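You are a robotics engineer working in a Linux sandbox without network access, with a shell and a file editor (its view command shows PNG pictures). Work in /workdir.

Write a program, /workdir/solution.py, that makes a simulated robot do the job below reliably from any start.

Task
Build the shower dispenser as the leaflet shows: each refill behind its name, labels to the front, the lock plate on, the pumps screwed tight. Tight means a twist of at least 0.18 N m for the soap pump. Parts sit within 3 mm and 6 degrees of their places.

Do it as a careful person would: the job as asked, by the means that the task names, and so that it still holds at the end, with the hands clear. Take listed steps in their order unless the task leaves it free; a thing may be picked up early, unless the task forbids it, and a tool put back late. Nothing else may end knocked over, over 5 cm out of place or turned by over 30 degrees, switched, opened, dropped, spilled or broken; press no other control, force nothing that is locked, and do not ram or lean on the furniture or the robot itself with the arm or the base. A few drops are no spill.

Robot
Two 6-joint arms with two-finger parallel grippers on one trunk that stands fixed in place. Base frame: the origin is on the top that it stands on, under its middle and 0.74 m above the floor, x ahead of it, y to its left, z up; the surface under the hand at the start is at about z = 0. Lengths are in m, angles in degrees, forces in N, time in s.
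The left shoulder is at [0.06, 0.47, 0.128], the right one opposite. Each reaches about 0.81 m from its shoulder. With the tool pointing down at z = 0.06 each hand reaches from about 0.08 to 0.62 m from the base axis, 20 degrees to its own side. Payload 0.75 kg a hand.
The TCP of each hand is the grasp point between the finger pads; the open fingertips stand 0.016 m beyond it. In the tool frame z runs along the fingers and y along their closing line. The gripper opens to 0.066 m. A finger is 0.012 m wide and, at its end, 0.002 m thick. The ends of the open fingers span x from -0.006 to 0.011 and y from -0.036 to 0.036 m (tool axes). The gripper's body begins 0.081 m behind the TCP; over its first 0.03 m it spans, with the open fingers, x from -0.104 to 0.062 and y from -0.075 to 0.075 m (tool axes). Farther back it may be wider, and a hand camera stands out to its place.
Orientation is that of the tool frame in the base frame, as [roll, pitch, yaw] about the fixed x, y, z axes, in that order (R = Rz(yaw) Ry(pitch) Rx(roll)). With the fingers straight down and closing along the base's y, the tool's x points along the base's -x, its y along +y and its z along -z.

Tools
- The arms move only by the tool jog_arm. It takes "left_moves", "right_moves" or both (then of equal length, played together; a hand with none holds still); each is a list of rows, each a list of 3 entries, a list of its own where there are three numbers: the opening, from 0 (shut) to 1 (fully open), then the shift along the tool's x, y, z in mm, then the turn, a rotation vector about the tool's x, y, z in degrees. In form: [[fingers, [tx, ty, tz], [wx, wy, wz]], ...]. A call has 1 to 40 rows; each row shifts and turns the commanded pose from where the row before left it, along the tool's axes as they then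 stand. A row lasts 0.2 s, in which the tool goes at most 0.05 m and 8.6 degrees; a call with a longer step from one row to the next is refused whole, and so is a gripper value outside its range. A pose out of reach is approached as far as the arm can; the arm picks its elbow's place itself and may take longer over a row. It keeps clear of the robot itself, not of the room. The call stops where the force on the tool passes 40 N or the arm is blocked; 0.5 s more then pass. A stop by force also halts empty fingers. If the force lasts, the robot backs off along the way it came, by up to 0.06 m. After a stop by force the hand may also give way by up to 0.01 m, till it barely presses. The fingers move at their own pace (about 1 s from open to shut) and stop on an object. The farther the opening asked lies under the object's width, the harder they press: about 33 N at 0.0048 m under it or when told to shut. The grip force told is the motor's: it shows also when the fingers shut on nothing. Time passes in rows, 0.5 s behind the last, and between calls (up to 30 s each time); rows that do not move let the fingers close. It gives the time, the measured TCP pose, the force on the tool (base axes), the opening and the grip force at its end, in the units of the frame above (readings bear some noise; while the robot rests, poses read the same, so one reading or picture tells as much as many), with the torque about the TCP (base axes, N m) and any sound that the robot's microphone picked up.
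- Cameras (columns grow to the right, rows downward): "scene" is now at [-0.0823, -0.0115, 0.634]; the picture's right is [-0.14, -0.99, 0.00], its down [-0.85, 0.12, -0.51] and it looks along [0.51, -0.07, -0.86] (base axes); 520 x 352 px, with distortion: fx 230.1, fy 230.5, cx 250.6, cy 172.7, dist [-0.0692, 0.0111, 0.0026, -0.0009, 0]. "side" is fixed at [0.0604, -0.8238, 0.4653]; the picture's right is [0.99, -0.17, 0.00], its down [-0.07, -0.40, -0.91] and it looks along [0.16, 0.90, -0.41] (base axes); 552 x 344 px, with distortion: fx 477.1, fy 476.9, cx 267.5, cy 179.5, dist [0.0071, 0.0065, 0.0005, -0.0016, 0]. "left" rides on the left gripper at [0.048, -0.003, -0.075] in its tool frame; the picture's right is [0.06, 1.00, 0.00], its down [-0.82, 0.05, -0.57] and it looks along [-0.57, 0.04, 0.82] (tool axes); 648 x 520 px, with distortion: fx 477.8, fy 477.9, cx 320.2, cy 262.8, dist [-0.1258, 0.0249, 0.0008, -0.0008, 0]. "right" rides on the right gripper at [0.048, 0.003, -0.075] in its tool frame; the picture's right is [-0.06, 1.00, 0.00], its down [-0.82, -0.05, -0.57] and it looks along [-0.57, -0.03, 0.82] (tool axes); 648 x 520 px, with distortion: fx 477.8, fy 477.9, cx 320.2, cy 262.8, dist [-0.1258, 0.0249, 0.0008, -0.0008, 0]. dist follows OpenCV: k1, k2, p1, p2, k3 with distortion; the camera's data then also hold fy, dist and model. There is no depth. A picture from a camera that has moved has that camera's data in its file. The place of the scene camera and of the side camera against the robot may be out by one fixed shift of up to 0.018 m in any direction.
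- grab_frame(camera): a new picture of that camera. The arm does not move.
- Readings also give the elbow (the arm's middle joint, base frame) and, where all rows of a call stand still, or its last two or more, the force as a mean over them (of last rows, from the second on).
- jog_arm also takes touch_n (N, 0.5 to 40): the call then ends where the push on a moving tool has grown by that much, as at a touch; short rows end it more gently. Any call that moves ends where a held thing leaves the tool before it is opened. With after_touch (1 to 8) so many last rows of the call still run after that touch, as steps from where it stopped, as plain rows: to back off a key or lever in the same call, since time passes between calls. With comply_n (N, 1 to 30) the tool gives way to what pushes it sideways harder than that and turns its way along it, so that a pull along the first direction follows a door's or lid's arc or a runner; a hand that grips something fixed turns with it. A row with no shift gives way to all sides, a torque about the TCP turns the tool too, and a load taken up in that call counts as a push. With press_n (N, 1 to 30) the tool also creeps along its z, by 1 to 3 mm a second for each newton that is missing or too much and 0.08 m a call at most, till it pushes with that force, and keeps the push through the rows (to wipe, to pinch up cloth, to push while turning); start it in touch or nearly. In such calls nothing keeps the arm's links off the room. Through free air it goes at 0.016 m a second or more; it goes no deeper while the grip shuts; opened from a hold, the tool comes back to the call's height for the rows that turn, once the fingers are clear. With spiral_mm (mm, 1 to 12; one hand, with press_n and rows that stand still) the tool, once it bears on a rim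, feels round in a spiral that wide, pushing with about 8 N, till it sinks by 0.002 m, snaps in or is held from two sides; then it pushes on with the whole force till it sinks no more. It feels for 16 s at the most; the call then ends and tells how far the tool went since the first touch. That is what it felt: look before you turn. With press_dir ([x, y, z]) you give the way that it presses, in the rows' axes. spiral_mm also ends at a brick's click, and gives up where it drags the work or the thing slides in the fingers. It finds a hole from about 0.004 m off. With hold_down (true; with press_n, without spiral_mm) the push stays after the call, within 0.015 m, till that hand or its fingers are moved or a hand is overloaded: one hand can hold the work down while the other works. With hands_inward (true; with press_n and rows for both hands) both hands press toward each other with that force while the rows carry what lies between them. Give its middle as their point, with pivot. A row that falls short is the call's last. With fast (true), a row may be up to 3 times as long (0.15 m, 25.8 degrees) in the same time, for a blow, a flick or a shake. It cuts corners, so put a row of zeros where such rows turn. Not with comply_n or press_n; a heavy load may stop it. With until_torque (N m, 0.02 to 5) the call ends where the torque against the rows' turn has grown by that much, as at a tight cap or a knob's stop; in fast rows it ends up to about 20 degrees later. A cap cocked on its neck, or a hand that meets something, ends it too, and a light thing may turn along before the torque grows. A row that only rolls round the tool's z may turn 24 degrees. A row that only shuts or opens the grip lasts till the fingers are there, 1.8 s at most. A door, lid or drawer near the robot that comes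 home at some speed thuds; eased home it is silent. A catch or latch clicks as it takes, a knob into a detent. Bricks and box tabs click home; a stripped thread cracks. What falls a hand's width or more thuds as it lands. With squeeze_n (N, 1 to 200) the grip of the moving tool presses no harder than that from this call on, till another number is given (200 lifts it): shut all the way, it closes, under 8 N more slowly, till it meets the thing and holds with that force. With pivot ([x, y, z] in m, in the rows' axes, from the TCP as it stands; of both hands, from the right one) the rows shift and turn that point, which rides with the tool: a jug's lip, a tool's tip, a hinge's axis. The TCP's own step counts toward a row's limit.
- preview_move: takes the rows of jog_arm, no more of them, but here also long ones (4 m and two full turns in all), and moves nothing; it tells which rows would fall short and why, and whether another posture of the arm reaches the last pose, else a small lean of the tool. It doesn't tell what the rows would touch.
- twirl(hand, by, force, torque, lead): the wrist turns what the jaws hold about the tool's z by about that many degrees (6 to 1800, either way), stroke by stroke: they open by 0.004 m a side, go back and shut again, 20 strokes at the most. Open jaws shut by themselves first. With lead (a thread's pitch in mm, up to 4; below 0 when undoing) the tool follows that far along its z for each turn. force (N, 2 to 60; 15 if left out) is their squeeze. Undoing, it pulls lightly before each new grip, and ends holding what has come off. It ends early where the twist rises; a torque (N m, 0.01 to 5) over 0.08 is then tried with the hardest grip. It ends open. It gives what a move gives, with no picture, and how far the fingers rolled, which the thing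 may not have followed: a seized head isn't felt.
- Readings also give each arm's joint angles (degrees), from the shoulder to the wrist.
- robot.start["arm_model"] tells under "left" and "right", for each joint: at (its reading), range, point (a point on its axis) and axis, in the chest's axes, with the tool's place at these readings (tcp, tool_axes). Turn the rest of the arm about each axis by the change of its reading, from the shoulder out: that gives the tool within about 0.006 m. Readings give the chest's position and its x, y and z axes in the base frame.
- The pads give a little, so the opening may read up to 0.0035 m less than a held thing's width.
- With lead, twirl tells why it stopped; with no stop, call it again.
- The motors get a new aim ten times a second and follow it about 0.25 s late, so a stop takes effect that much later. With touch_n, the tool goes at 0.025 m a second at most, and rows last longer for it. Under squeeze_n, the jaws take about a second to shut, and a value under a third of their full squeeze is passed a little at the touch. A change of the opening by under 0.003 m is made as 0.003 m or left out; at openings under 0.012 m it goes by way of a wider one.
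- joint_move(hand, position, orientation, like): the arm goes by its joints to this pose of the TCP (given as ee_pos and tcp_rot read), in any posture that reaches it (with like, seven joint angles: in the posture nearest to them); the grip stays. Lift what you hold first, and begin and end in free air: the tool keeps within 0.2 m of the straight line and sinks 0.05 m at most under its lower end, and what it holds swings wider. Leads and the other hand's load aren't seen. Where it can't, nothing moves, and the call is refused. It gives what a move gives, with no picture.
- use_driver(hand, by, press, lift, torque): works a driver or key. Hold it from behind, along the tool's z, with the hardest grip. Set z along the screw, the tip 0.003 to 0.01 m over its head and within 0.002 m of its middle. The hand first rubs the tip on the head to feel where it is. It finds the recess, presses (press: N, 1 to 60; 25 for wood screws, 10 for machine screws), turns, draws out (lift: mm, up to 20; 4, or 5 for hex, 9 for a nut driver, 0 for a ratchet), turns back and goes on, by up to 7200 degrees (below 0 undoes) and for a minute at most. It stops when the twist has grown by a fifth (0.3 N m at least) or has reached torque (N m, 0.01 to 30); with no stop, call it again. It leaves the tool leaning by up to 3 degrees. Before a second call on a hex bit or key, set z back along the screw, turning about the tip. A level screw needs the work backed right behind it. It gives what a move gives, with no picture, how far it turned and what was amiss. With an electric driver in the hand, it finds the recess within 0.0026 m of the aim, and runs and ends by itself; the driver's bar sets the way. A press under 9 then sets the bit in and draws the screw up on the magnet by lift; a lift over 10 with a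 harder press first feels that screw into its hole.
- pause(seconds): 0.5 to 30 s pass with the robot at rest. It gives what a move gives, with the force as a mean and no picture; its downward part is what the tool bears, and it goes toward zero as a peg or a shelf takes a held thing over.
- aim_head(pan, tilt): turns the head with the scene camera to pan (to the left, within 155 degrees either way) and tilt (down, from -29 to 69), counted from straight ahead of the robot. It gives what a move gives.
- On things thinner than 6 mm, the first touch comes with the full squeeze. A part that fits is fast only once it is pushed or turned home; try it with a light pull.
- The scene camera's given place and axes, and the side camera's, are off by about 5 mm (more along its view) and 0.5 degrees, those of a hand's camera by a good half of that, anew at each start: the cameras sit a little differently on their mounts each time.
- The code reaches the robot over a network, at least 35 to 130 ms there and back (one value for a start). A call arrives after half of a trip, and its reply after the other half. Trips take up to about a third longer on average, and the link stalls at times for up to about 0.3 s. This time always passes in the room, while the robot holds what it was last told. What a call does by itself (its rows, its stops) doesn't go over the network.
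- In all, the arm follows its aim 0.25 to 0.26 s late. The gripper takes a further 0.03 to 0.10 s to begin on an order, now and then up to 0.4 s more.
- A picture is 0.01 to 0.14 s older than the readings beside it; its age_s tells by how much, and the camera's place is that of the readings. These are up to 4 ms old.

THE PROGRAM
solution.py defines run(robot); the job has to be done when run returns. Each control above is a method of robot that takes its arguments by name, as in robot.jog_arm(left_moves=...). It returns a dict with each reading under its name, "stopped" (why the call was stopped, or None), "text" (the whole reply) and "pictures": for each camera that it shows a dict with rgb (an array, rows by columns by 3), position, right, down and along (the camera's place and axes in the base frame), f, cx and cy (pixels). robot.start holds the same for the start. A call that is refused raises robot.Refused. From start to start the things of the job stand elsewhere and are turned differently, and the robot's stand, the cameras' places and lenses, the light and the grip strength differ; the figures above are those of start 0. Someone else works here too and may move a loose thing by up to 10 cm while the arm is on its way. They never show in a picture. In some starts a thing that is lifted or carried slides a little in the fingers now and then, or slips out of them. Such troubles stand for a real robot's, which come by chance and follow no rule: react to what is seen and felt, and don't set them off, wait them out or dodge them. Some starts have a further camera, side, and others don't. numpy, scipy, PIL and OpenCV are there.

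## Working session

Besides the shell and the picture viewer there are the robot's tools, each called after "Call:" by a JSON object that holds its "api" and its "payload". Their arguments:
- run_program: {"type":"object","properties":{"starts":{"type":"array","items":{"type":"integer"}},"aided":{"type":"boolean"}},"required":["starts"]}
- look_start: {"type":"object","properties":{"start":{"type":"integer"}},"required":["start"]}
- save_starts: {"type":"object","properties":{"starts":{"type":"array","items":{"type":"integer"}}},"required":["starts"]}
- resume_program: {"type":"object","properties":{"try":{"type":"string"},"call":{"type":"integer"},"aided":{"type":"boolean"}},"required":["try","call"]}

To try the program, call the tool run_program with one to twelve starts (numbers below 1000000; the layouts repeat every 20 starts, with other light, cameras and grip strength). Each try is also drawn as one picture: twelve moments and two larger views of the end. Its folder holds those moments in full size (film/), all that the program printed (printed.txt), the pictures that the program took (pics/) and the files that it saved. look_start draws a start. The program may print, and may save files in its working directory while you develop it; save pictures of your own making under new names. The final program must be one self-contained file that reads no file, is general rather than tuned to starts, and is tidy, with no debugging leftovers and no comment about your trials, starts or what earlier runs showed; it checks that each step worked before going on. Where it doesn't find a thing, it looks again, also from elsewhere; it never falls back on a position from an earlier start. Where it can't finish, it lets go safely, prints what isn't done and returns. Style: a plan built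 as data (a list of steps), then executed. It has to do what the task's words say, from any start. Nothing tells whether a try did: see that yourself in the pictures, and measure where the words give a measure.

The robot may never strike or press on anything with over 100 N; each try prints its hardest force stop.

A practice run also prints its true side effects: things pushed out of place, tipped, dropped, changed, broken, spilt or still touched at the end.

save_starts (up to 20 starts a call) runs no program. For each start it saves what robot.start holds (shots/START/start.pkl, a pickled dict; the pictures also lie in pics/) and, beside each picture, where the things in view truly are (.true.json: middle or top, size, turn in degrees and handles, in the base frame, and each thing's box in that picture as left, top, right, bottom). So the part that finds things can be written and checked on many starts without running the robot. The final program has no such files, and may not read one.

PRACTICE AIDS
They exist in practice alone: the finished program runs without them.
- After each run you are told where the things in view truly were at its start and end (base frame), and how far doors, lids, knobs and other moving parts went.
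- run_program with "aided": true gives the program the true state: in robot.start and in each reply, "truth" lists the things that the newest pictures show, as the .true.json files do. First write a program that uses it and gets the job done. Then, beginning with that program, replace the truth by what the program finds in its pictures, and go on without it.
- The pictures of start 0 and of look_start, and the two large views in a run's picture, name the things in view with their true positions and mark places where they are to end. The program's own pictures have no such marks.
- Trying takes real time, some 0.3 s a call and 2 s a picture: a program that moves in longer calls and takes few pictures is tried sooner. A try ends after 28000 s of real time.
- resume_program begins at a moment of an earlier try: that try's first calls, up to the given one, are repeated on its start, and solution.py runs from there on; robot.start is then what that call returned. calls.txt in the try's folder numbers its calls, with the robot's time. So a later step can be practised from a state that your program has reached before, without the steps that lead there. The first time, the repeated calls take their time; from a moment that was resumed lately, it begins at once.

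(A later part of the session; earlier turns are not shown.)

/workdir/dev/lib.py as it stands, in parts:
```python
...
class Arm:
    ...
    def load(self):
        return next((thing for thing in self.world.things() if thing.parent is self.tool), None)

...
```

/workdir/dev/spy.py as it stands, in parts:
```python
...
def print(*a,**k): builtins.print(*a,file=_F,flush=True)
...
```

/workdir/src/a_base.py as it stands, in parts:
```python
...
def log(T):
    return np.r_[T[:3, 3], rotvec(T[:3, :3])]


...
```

```bash
cd /workdir; python dev/sm.py 033 2>&1 | cut -c1-200 | head -120; grep -v "  see " runs/033_start216/spy.txt | cut -c1-170 | sed -n 12,140p
```

```text
== 033_start207

#31 sham-l20 >hold v0.9 P 0 
#73 cond-l10 >hold !#89 SLID conditioner [-0.15 -0.05  2.79] 0! v0.5 -0 
#111 body-l0 >hold v0.4 1 
#149 lock-l10 >hold v0.8 P !put the lock plate on: the lock plate is not where it was! >hold v19. P -1 
#204 pump-r40 >body v1.7 0 l270 l591 l700 l728(0.12..0.47,max0.47)T 
#313 pump-r20 >cond v0.9 !#338 SLID pump [-0.18  0.15 -0.04] 5! 0 l269 l589 l698 l728(0.10..0.49,max0.49)T 
#424 pump-r10 >sham v1.3 1 r314 r636 r700 r746(0.06..0.07,max0.14) r834(0.09..0.10,max0.16) r844(0.16..0.43,max0.43) r846(0.43..0.68,max0.68)T !#615   REVIEW sham 0.5 sd 0.7 True! !#617   REVIEW body 
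low: #177lock0.29 #185lock0.38 #194lock0.37
== 033_start208

#35 body-l20 >hold v0.6 -0 
#67 cond-l0 >hold v0.9 P -0 
#109 sham-l0 >hold !# 124 jog_arm STOP stopped in row 5 (left hand): the held thing left the tool; the commanded pose is now the m! !put the shampoo behind its name: the shampoo slipped out of the fin
#135 sham-l40 >None !#153 SLID shampoo [0.03 0.44 0.5 ] 4! 0 
#166 sham-l0 !# 178 jog_arm STOP stopped in row 4 (left hand): the held thing left the tool; the commanded pose is now the m! !put the shampoo behind its name: the shampoo slipped out of the fingers! 
#192 sham-l0 >hold v0.9 P -0 
#239 lock-l0 >hold v1.2 P -2 
#270 pump-r0 >pump v0.6 0 
#304 pump-r60 >sham v0.6 1 l255 l586 l699 l729(0.05..0.44,max0.44)T 
#411 pump-r30 >cond v1.1 2 l256 l578 l699 l744(0.04..0.13,max0.15) l801(0.05..0.40,max0.40) l804(0.45..0.45,max0.67)T 
#578 pump-r10 >body !#596 SLID pump [-0.54  0.85  0.17] 5! v0.7 1 r322 r652 r700 r729(0.10..0.54,max0.54)T !#685   REVIEW sham -0.4 sd 0.7 True! !#687   REVIEW body 0.0 sd 0.7 True! !#689   REVIEW con
low: #87holde0.42
== 033_start209

#39 sham-l10 >hold v0.5 -1 
#77 cond-l0 >hold v0.4 0 
#115 body-l0 >hold v0.8 P -0 
#166 lock-l0 >hold v1.2 P -2 
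#204 pump-r40 >body v1.1 8 P 1 l247 l568 l700 l728(0.10..0.50,max0.50)T 
#354 pump-r20 >cond v1.0 1 l254 l575 l700 l742(0.10..0.46,max0.46) l743(0.48..0.54,max0.61)T 
#479 pump-r0 >sham v0.9 6 P -0 r322 r644 r700 r743(0.11..0.44,max0.44) r743(0.41..0.41,max0.63)T !#609   REVIEW sham 0.1 sd 0.5 True! !#611   REVIEW body -0.3 sd 0.7 True! !#613   REVIEW cond -0.1 sd 
low: 
== 033_start211

#42 body-r50 >hold !#68 SLID body wash [-0.   -0.04  8.15] 1! v2.0 P -0 
#97 cond-l20 >hold !#118 SLID conditioner [-0.07  0.47  7.77] 2! v0.9 P -0 
#141 sham-l0 >hold v0.4 1 
#177 lock-r0 >hold v1.2 P -1 
#215 pump-r30 >sham v1.5 !#239 SLID pump [-0.07  0.28  4.63] 3! 2 l262 l585 l699 l727(0.12..0.47,max0.47)T 
#324 pump-r10 >cond v1.3 3 !#362 SLID pump [ 0.04 -0.08 -0.03] 4! r322 r643 r699 r728(0.09..0.50,max0.50)T 
#429 pump-r0 >body v0.6 1 r322 r644 r700 r730(0.07..0.63,max0.63)T !#529   REVIEW sham -0.2 sd 0.6 True! !#531   REVIEW body -0.1 sd 0.6 True! !#533   REVIEW cond -0.5 sd 0.6 True! !The shampoo pump i
low: 
== 033_start213

#41 sham-l0 >None 1 
#74 sham-l50 >hold v1.7 P 18 P 1 
#143 cond-l30 >hold v0.8 P -1 
#177 body-l10 >hold v0.9 P -0 
#227 lock-r10 >hold v1.3 P -0 
#264 pump-r30 >body v1.4 !#286 SLID pump [-0.17  0.12 -0.18] 8! 2 l150 l307 l471 l530 l680 l699 l728(0.14..0.53,max0.53)T 
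#405 pump-r20 >cond v1.3 1 r322 r644 r701 r728(0.08..0.53,max0.53)T 
#512 pump-r0 >sham v0.6 1 r321 r644 r700 r728(0.10..0.42,max0.42)T !#606   REVIEW sham -0.3 sd 0.5 True! !#608   REVIEW body -0.8 sd 0.7 True! !#610   REVIEW cond -0.1 sd 0.6 True! !The body wash pump
low: 
== 033_start214
!read the names: the names can't be read! 
#44 body-l0 >None 1 
#73 body-r20 >hold v0.8 P 0 
#116 cond-l30 >hold v0.9 P 22 P 0 
#189 sham-l10 >hold v0.7 0 
#229 lock-r0 >hold v1.6 P -1 !#269 SLID lock plate [-0.12 -0.01 -0.58] 4! 
#272 pump-r20 >sham v0.9 0 r173 l330 l486 l644 l700 r728(0.10..0.43,max0.43)T 
#398 pump-r10 >cond v1.7 3 r316 r637 r698 r729(0.11..0.47,max0.47)T 
#498 pump-r0 >body v0.9 -0 r324 r646 r699 r730(0.10..0.56,max0.56)T !#594   REVIEW sham 0.2 sd 0.6 True! !#596   REVIEW body 0.1 sd 0.7 True! !#598   REVIEW cond -0.3 sd 0.6 True! !The shampoo pump is
low: 
== 033_start215

#41 sham-l10 >hold v0.5 -0 
#84 cond-l0 >hold v0.4 1 
#121 body-l10 >hold v0.9 P -0 
#171 lock-l0 >hold v0.7 -2 
#208 pump-r40 >body v1.2 8 P 2 l255 l576 l699 l728(0.05..0.42,max0.42)T 
#337 pump-r20 >cond v1.0 1 l262 l583 l700 l728(0.08..0.53,max0.53)T 
#450 pump-r50 >sham v0.6 1 r315 r637 r700 r728(0.08..0.47,max0.47)T !#550   REVIEW sham -0.3 sd 0.5 True! !#552   REVIEW body -0.4 sd 0.7 True! !#554   REVIEW cond -0.4 sd 0.7 True! !The body wash pum
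low: 
== 033_start216

#35 sham-l30 >hold v0.7 0 
#78 cond-l10 >hold v1.0 P !#105 SLID conditioner [-0.29 -0.04  7.45] 0! 0 
#117 body-l10 !put the body wash behind its name: the body wash is not where it was! D:body wash 0.41 D:body wash 0.45 D:body wash 0.00 None !# 139 heard: thud! D:body wash+ 0.00 None D:body wash+ 0.0
#259 body-l90 >None !# 275 jog_arm STOP stopped in row 1 (left hand): the held thing left the tool; the commanded pose is now the m! !put the body wash behind its name: the body wash slipped out of th
#290 body-l110 >None 0 
#317 body-l50 >None 5 !#345 SLID body wash [1.98 0.05 6.4 ] 1! 
#348 body-l0 >hold v0.4 -0 
#387 lock-l10 >hold v0.8 P -2 
#423 pump-r20 >body !#443 SLID pump [ 1.  -1.1  0. ] 4! v2.6 P 1 l269 l598 l700 l728(0.09..0.47,max0.47)T 
#530 pump-r10 >cond v1.2 1 r322 r644 r701 r729(0.09..0.51,max0.51)T 
#629 pump-r20 >sham v1.2 2 r322 r643 r701 r727(0.10..0.46,max0.46)T !#722   REVIEW sham -0.2 sd 0.5 True! !#724   REVIEW body -0.4 sd 0.6 True! !#726   REVIEW cond -0.4 sd 0.8 True! !The body wash pum
low: #129body0.23
== 033_start218

#33 body-l30 >hold v0.9 P 1 
#72 cond-l10 >hold v0.8 P 0 
#119 sham-l10 >hold v0.5 1 
#161 lock-l10 >hold v0.8 P -1 
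#199 pump-r20 >sham v1.2 2 l294 l608 l700 l728(0.07..0.48,max0.48)T 
#302 pump-r10 >cond v1.8 2 r322 r643 r700 r727(0.09..0.51,max0.51)T 
#409 pump-r0 >body v0.6 1 r323 r643 r700 r729(0.12..0.49,max0.49)T !#507   REVIEW sham -0.6 sd 0.6 True! !#509   REVIEW body -1.1 sd 0.6 True! !#511   REVIEW cond -3.0 sd 0.7 True! !The shampoo pump i
low: 
== 033_start219

#47 sham-l30 >hold v0.5 !#73 SLID shampoo [0.04 0.   3.75] 0! 0 
#88 cond-l10 >hold !#104 SLID conditioner [0.19 0.   4.72] 1! v0.5 0 
#120 body-l10 >hold !#136 SLID body wash [0.03 0.58 9.91] 2! v0.7 -1 
#162 lock-l10 >hold !#180 SLID lock plate [-0.18 -0.05  5.5 ] 1! v2.1 P !#188 SLID lock plate [0.07 0.06 5.79] 0! 1 
#197 pump-r40 >body !#215 SLID pump [ 0.13 -0.36  1.47] 4! v2.6 P 1 l256 l578 l700 l728(0.08..0.41,max0.41)T 
#311 pump-r20 >cond v0.9 1 l156 l306 l462 r604 r700 r743(0.08..0.43,max0.43) r743(0.18..0.50,max0.50)T 
#469 pump-r10 >sham v1.0 1 r322 r644 r700 r743(0.08..0.42,max0.42) r745(0.42..0.44,max0.60)T !#589   REVIEW sham -0.4 sd 0.5 True! !#591   REVIEW body 0.1 sd 0.6 True! !#593   REVIEW cond -0.7 sd 0.6 
low: 
== 033_start223
!look over the holder: the holder is not where it was! D:holder 0.84 
#45 body-r30 >hold v1.0 P -0 
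#89 cond-l40 >hold v1.1 P 0 
#137 sham-l10 >hold v0.8 0 
#179 lock-r10 >hold v1.3 P -1 
#218 pump-r30 >sham v1.7 2 !# 278 jog_arm STOP stopped in row 7 (left hand): the torque grew by the amount asked; the commanded pose is no! l6 l22(0.05..0.11,max0.15) l263 l586 l700 l728(0.06..0.46,ma
#355 pump-r20 >cond v0.6 0 r322 r645 r699 r728(0.08..0.43,max0.43)T 
#459 pump-r10 >body v0.6 1 r323 r646 r700 r729(0.09..0.47,max0.47)T !#555   REVIEW sham 0.0 sd 0.6 True! !#557   REVIEW body 1.3 sd 0.6 True! !#559   REVIEW cond -0.5 sd 0.7 True! !The shampoo pump is
low: #23holde0.03
#5 t=10 cpu=34 STEP see the left fingers
#6 t=10 cpu=35 STEP look over the pumps
#10 t=52 cpu=43 STEP look over the holder
#14 t=57 cpu=43 STEP look over the holder
#21 t=72 cpu=45 STEP read the names
#23 t=76 cpu=45 STEP find the shampoo label
#25 t=80 cpu=46 STEP find the body wash label
#33 t=92 cpu=47 STEP find the conditioner label
 signs {0: {-80: 'conditioner', 0: 'conditioner', 80: 'conditioner'}, 3.141592653589793: {0: 'conditioner', 80: 'shampoo'}} ink {'shampoo': {0: [1.0]}, 'body wash': {0: [
#35 t=96 cpu=47 STEP put the shampoo behind its name
#35  pick shampoo left tilt 30
#46   picked 0.0475 in hand [ 0.29 -0.25 -0.77 -0.28  0.28  0.19]
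#46  set_down shampoo on holder [ 305.17 -119.91   13.87]
#51   vague 0.77
#55   lower from [ 0.16 -0.08 39.44 -0.02 -0.12  0.12]
#74   lowered [-1.57  0.29  0.04  0.01  0.72  0.14] [1.6, -7.1, 7.1]
#78   set [-0.19 -0.44  0.34  0.08 -0.62 -0.25]
#78 t=148 cpu=52 STEP put the conditioner behind its name
#78  pick conditioner left tilt 10
#89   picked 0.0475 in hand [ 1.67 -0.03  0.74 -0.17  0.07 -0.11]
#89  set_down conditioner on holder [298.77 -40.29  13.92]
#94   vague 1.01
#94   peek
#105 SLID conditioner [-0.29 -0.04  7.45] 0
#105   lower from [-2.97 -1.93 33.59 -0.    0.68  0.22]
#113   lowered [-0.82  0.05  0.25 -0.15  0.36 -0.14] [2.4, -5.7, 7.5]
#117   set [-0.76 -0.13  0.48  0.12 -0.04  0.02]
#117 t=198 cpu=59 STEP put the body wash behind its name
#117  pick body wash left tilt 10
put the body wash behind its name: the body wash is not where it was
#134   detect body wash 0.41 (None, array([492.09, 536.14,  23.85]), '', 89)
#136   detect body wash 0.45 (None, array([499.43, 524.01,  27.86]), '', 88)
#138   detect body wash 0.00 None
  # 139 heard: thud
#141   detect body wash+ 0.00 None
#143   detect body wash+ 0.00 None
#145   detect body wash+ 0.00 None
#147   detect body wash+ 0.29 (None, array([455.49, 433.27,  27.46]), '', 90)
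#149   detect body wash 0.00 None
#151   detect body wash 0.00 None
#153   detect body wash 0.00 None
#158   detect body wash 0.00 None
#160   detect body wash 0.00 None
#162   detect body wash 0.00 None
FAILED put the body wash behind its name
#232 t=438 cpu=185 STEP clear the hands
#235 t=447 cpu=185 STEP see the right fingers
#237   detect leaflet 0.95 (None, array([600.6 ,  -4.4 , 108.43]), '', 29)
#237   detect holder 0.81 (None, array([298.52, -37.73,  71.22]), '', 1)
#237   detect pump stand 0.87 (None, array([ 190.26, -297.94,   34.69]), '', 2)
#237   detect body wash 0.82 (None, array([498.24, 437.66,  22.02]), '', 90)
#237   detect lock plate 0.83 (None, array([161.76, -52.59,  18.66]), '', 1)
#238 t=448 cpu=211 STEP see the left fingers
#239 t=448 cpu=211 STEP look over the pumps
#243 t=482 cpu=213 STEP look over the holder
#247 t=488 cpu=215 STEP look over the holder
#254 t=504 cpu=218 STEP read the names
#254 t=504 cpu=218 STEP find the shampoo label
#254 t=504 cpu=218 STEP find the body wash label
#259 t=517 cpu=219 STEP find the conditioner label
 signs {0: {-80: 'conditioner', 0: 'conditioner', 80: 'conditioner'}, 3.141592653589793: {0: 'conditioner', 80: 'shampoo', -80: 'body wash'}} ink {'shampoo': {0: [1.0], 1
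#259 t=517 cpu=219 STEP put the shampoo behind its name
#259 t=517 cpu=219 STEP put the conditioner behind its name
#259 t=517 cpu=219 STEP put the body wash behind its name
#259  pick body wash left tilt 90
#273   picked 0.0475 in hand [-0.51  0.73  0.75  0.35  0.34 -0.37]
#273  set_down body wash on None [440.  410.   23.9]
  # 275 jog_arm STOP stopped in row 1 (left hand): the held thing left the tool; the commanded pose is now the measured one
put the body wash behind its name: the body wash slipped out of the fingers
#281   detect body wash 0.75 (None, array([513.37, 429.18,  21.57]), '', 90)
#284   detect body wash+ 0.56 (None, array([512.58, 429.69,  19.65]), 'askew', 90)
#286   detect body wash+ 0.53 (None, array([511.47, 428.15,  21.19]), '', 92)
#288   detect body wash+ 0.66 (None, array([519.63, 430.26,   9.3 ]), 'askew', 89)
#290  pick body wash left tilt 110
#301   picked 0.0475 in hand [-0.71  0.   -0.15  0.   -0.    0.  ]
#301  set_down body wash on None [440.  410.   23.9]
#306   lower from [-13.19  -2.03   1.06  -0.14   0.12  -0.17]
#313   lowered [ 3.1   1.54  0.34  0.12 -0.24  0.56] [2.6, 0.9, 8.9]
#317   set [ 1.16  0.45 -1.01 -0.65  0.39 -0.28]
#317  pick body wash left tilt 50
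#330   picked 0.0475 in hand [ 2.15  0.59  0.08  0.38 -0.22  0.01]
#330  set_down body wash on None [440. 360.   0.]
#337   lower from [ 0.23  0.33 13.7   0.18  0.11 -0.08]
#344   lowered [ 2.84 -2.3   5.47 -0.53 -1.42 -0.58] [2.4, -0.9, 13.7]
#345 SLID body wash [1.98 0.05 6.4 ] 1
#348   set [-0.24 -0.85  0.01 -0.07 -0.29 -0.  ]
#348  pick body wash left tilt 0
#361   picked 0.0475 in hand [-0.65 -0.41  0.32 -0.22  0.24 -0.01]
#361  set_down body wash on holder [294.22  38.76  14.07]
#366   vague 0.45
#373   lower from [ 1.25  0.54 42.23  0.11 -0.37  0.16]
#383   lowered [-1.23 -0.03 -0.35 -0.3   0.71 -0.07] [2.5, -3.0, 12.7]
#387   set [-0.37  0.14  0.35  0.11  0.22 -0.03]
#387 t=796 cpu=349 STEP see the shampoo label in front
#387 t=796 cpu=349 STEP see the conditioner label in front
#387 t=796 cpu=349 STEP see the body wash label in front
#387 t=796 cpu=349 STEP put the lock plate on
#387  pick lock plate left tilt 10
#403   picked 0.0398 in hand [-0.29  0.02  0.72  0.22  0.74 -0.08]
#403  set_down lock plate on holder [299.14 -41.14 113.56]
#408   vague 0.85
#408   peek
#414   lower from [ 0.04 -0.51 23.46 -0.   -0.28  0.19]
#419   lowered [ 0.02  0.33 -1.62 -0.12  0.61 -0.06] [1.9, -6.7, 10.0]
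#423   set [ 0.15 -0.68  0.86 -0.27 -0.04 -0.02]
#423 t=839 cpu=357 STEP set a pump on the body wash
#423  pick pump right tilt 20
#439   picked 0.0291 in hand [-0.29  1.2   0.08  0.26 -0.17 -0.84]
#439  set_down pump on body wash [293.58  38.13  52.31]
#443 SLID pump [ 1.  -1.1  0. ] 4
#444   vague 2.61
#444   peek
#450   lower from [-0.25 -0.78 93.19 -0.01  0.34 -0.26]
#460   lowered [ 0.87 -0.49  0.65 -0.17 -0.54 -0.03] [0.9, 2.9, 10.7]
#464   set [-0.69  0.06  1.17  0.05  0.03  0.3 ]
#464 t=904 cpu=371 STEP screw the body wash pump tight
#479   stroke ['left'] now 269 guess 270 z 36.7 tight False []
#494   stroke ['left'] now 598 guess 599 z 34.2 tight False []
#506   stroke ['left'] now 700 guess 700 z 32.5 tight False []
#530   stroke ['left'] now 728 guess 728 z 32.7 tight True [0.13, 0.09, 0.13, 0.14, 0.13, 0.11, 0.1, 0.13, 0.12, 0.16, 0.32, 0.4, 0.47]
#530 t=1035 cpu=382 STEP set a pump on the conditioner
#530  pick pump right tilt 10
#543   picked 0.0293 in hand [-0.63  0.03  0.34  0.46  0.22 -0.29]
#543  set_down pump on conditioner [299.51 -41.43  52.19]
#548   vague 1.21
#554   lower from [ 1.69 -0.61 93.46 -0.28 -0.33 -0.47]
#567   lowered [-0.84 -0.87  1.04 -0.36 -0.08 -0.02] [-1.8, -3.5, 7.7]
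#571   set [ 0.52  1.    1.92  0.53 -0.31  0.04]
#571 t=1096 cpu=394 STEP screw the conditioner pump tight
```

```bash
cd /workdir; grep -n "" runs/033_start216/spy.txt | sed -n 50,85p | cut -c1-200; python - <<'E'
import pickle
L=pickle.load(open('/workdir/runs/033_start216/log.pkl','rb'))
for i in range(122,142):
    n,k,o=L[i]
    if n=='jog_arm':
        s='left' if 'left_moves' in k else 'right'
        print(i,s,len(k[s+'_moves']),'grip',round(k[s+'_moves'][0][0],2),o[s+'_ee_pos'],o[s+'_opening'],o[s+'_finger_force'],o['stopped'],[l for l in o['text'].split('\n') if 'heard' in l])
    else: print(i,n,k, [ (t['centre'],t['tilt']) for t in o.get('truth',[]) if 'body' in t['name']])
E
ls runs/033_start216/v1[2-4]*
```

```text
50:#78  pick conditioner left tilt 10
51:#82   see *condi 0.71{-10.0 0.5 0.0 0.2 t0/0}
52:#85   see *condi 0.77{-10.1 0.6 0.0 0.2 t0/0}
53:#89   see *condi 0.75{-9.6 1.3 1.4 -0.1 t0/0}
54:#89   picked 0.0475 in hand [ 1.67 -0.03  0.74 -0.17  0.07 -0.11]
55:#89  set_down conditioner on holder [298.77 -40.29  13.92]
56:#93   see *condi 0.87{-7.8 0.3 1.2 0.2 t0/0} pump 0.91 lock  0.89 pump  0.34 *holde 0.76{-8.8 0.6 -0.1 -0.1 t0/0}
57:#94   vague 1.01
58:#94   peek
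59:#97   see pump 0.89 pump 0.89 condi 0.65 pump 0.55 *holde 0.94{-8.7 0.5 -0.0 -0.1 t0/0} pump  0.54 lock  0.91 shamp 0.85
60:#105   see *condi 0.90{-8.7 -0.7 0.5 0.1 t1/1} pump 0.92
61:#105 SLID conditioner [-0.29 -0.04  7.45] 0
62:#105   lower from [-2.97 -1.93 33.59 -0.    0.68  0.22]
63:#113   lowered [-0.82  0.05  0.25 -0.15  0.36 -0.14] [2.4, -5.7, 7.5]
64:#114   see *condi 0.91{-8.6 -0.6 0.5 -0.1 t0/0} shamp 0.87 pump  0.37 *holde 0.61{-8.9 0.8 -0.0 -0.1 t0/0}
65:#117   see *condi 0.84{-8.5 0.1 0.4 -0.1 t0/0} pump 0.87 shamp 0.82 pump 0.82 holde 0.82 pump  0.22 lock  0.91
66:#117   set [-0.76 -0.13  0.48  0.12 -0.04  0.02]
67:#117 t=198 cpu=59 STEP put the body wash behind its name
68:#117  pick body wash left tilt 10
69:#121   see holde 0.80 *body  0.74{-10.0 1.0 -0.1 0.1 t0/0}
70:#125   see *body  0.66{-10.1 0.9 -0.1 0.1 t0/0} holde 0.80
71:#129   see *body  0.23{-9.3 -2.9 29.5 12.3 t1/0} holde 0.87
72:put the body wash behind its name: the body wash is not where it was
73:#134   detect body wash 0.41 (None, array([492.09, 536.14,  23.85]), '', 89)
74:#136   see pump  0.77 condi 0.73 pump 0.86 pump 0.88 pump 0.87 shamp 0.78 holde 0.84 lock  0.82
75:#136   detect body wash 0.45 (None, array([499.43, 524.01,  27.86]), '', 88)
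76:#138   see pump 0.90 pump 0.88 holde 0.88 lock  0.83 pump  0.74 condi 0.85 shamp 0.78 pump 0.90
77:#138   detect body wash 0.00 None
78:  # 139 heard: thud
79:#141   see holde 0.67 lock  0.90 condi 0.86 shamp 0.79 pump  0.09
80:#141   detect body wash+ 0.00 None
81:#143   see lock  0.90 holde 0.67 condi 0.96
82:#143   detect body wash+ 0.00 None
83:#145   see holde 0.75 condi 0.92 shamp 0.86
84:#145   detect body wash+ 0.00 None
85:#147   see holde 0.76 condi 0.97
122 grab_frame {'camera': 'scene'} [([0.266, 0.195, 0.06], 0)]
123 left 4 grip 1.0 [0.2642, 0.1815, 0.1097] 0.0655 0.1 None []
124 left 2 grip 1.0 [0.265, 0.1809, 0.1088] 0.0655 0.0 None []
125 grab_frame {'camera': 'left'} [([0.266, 0.195, 0.06], 0)]
126 left 4 grip 1.0 [0.2634, 0.1842, 0.0854] 0.0655 0.1 None []
127 left 2 grip 0.0 [0.2638, 0.1851, 0.0846] 0.0475 32.3 None []
128 left 4 grip 0.0 [0.264, 0.1865, 0.1139] 0.0449 0.1 None []
129 grab_frame {'camera': 'left'} [([0.265, 0.2, 0.06], 0)]
130 left 4 grip 0.0 [0.2651, 0.1871, 0.1423] 0.0201 32.8 None []
131 left 7 grip 0.0 [0.2647, 0.1882, 0.2772] 0.0201 32.8 None []
132 left 15 grip 0.0 [0.3392, 0.3859, 0.2803] 0.0199 32.8 None []
133 left 2 grip 0.0 [0.3394, 0.3883, 0.281] 0.0199 32.5 None []
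134 grab_frame {'camera': 'scene'} [([0.343, 0.389, 0.224], 10)]
135 aim_head {'pan': 30, 'tilt': 60} [([0.343, 0.388, 0.225], 11)]
136 grab_frame {'camera': 'scene'} [([0.343, 0.388, 0.225], 11)]
137 aim_head {'pan': -30, 'tilt': 60} [([0.343, 0.388, 0.226], 11)]
138 grab_frame {'camera': 'scene'} [([0.343, 0.388, 0.226], 11)]
139 left 2 grip 1.0 [0.3394, 0.3881, 0.2845] 0.066 0.0 None ['heard: thud']
140 left 13 grip 1.0 [0.3084, 0.2365, 0.2979] 0.066 0.0 None []
141 grab_frame {'camera': 'left'} [([0.504, 0.428, 0.024], 90)]
runs/033_start216/v121.jpg
runs/033_start216/v125.jpg
runs/033_start216/v129.jpg
runs/033_start216/v136.jpg
runs/033_start216/v138.jpg
runs/033_start216/v141.jpg
runs/033_start216/v143.jpg
runs/033_start216/v145.jpg
runs/033_start216/v147.jpg
runs/033_start216/v149.jpg
```

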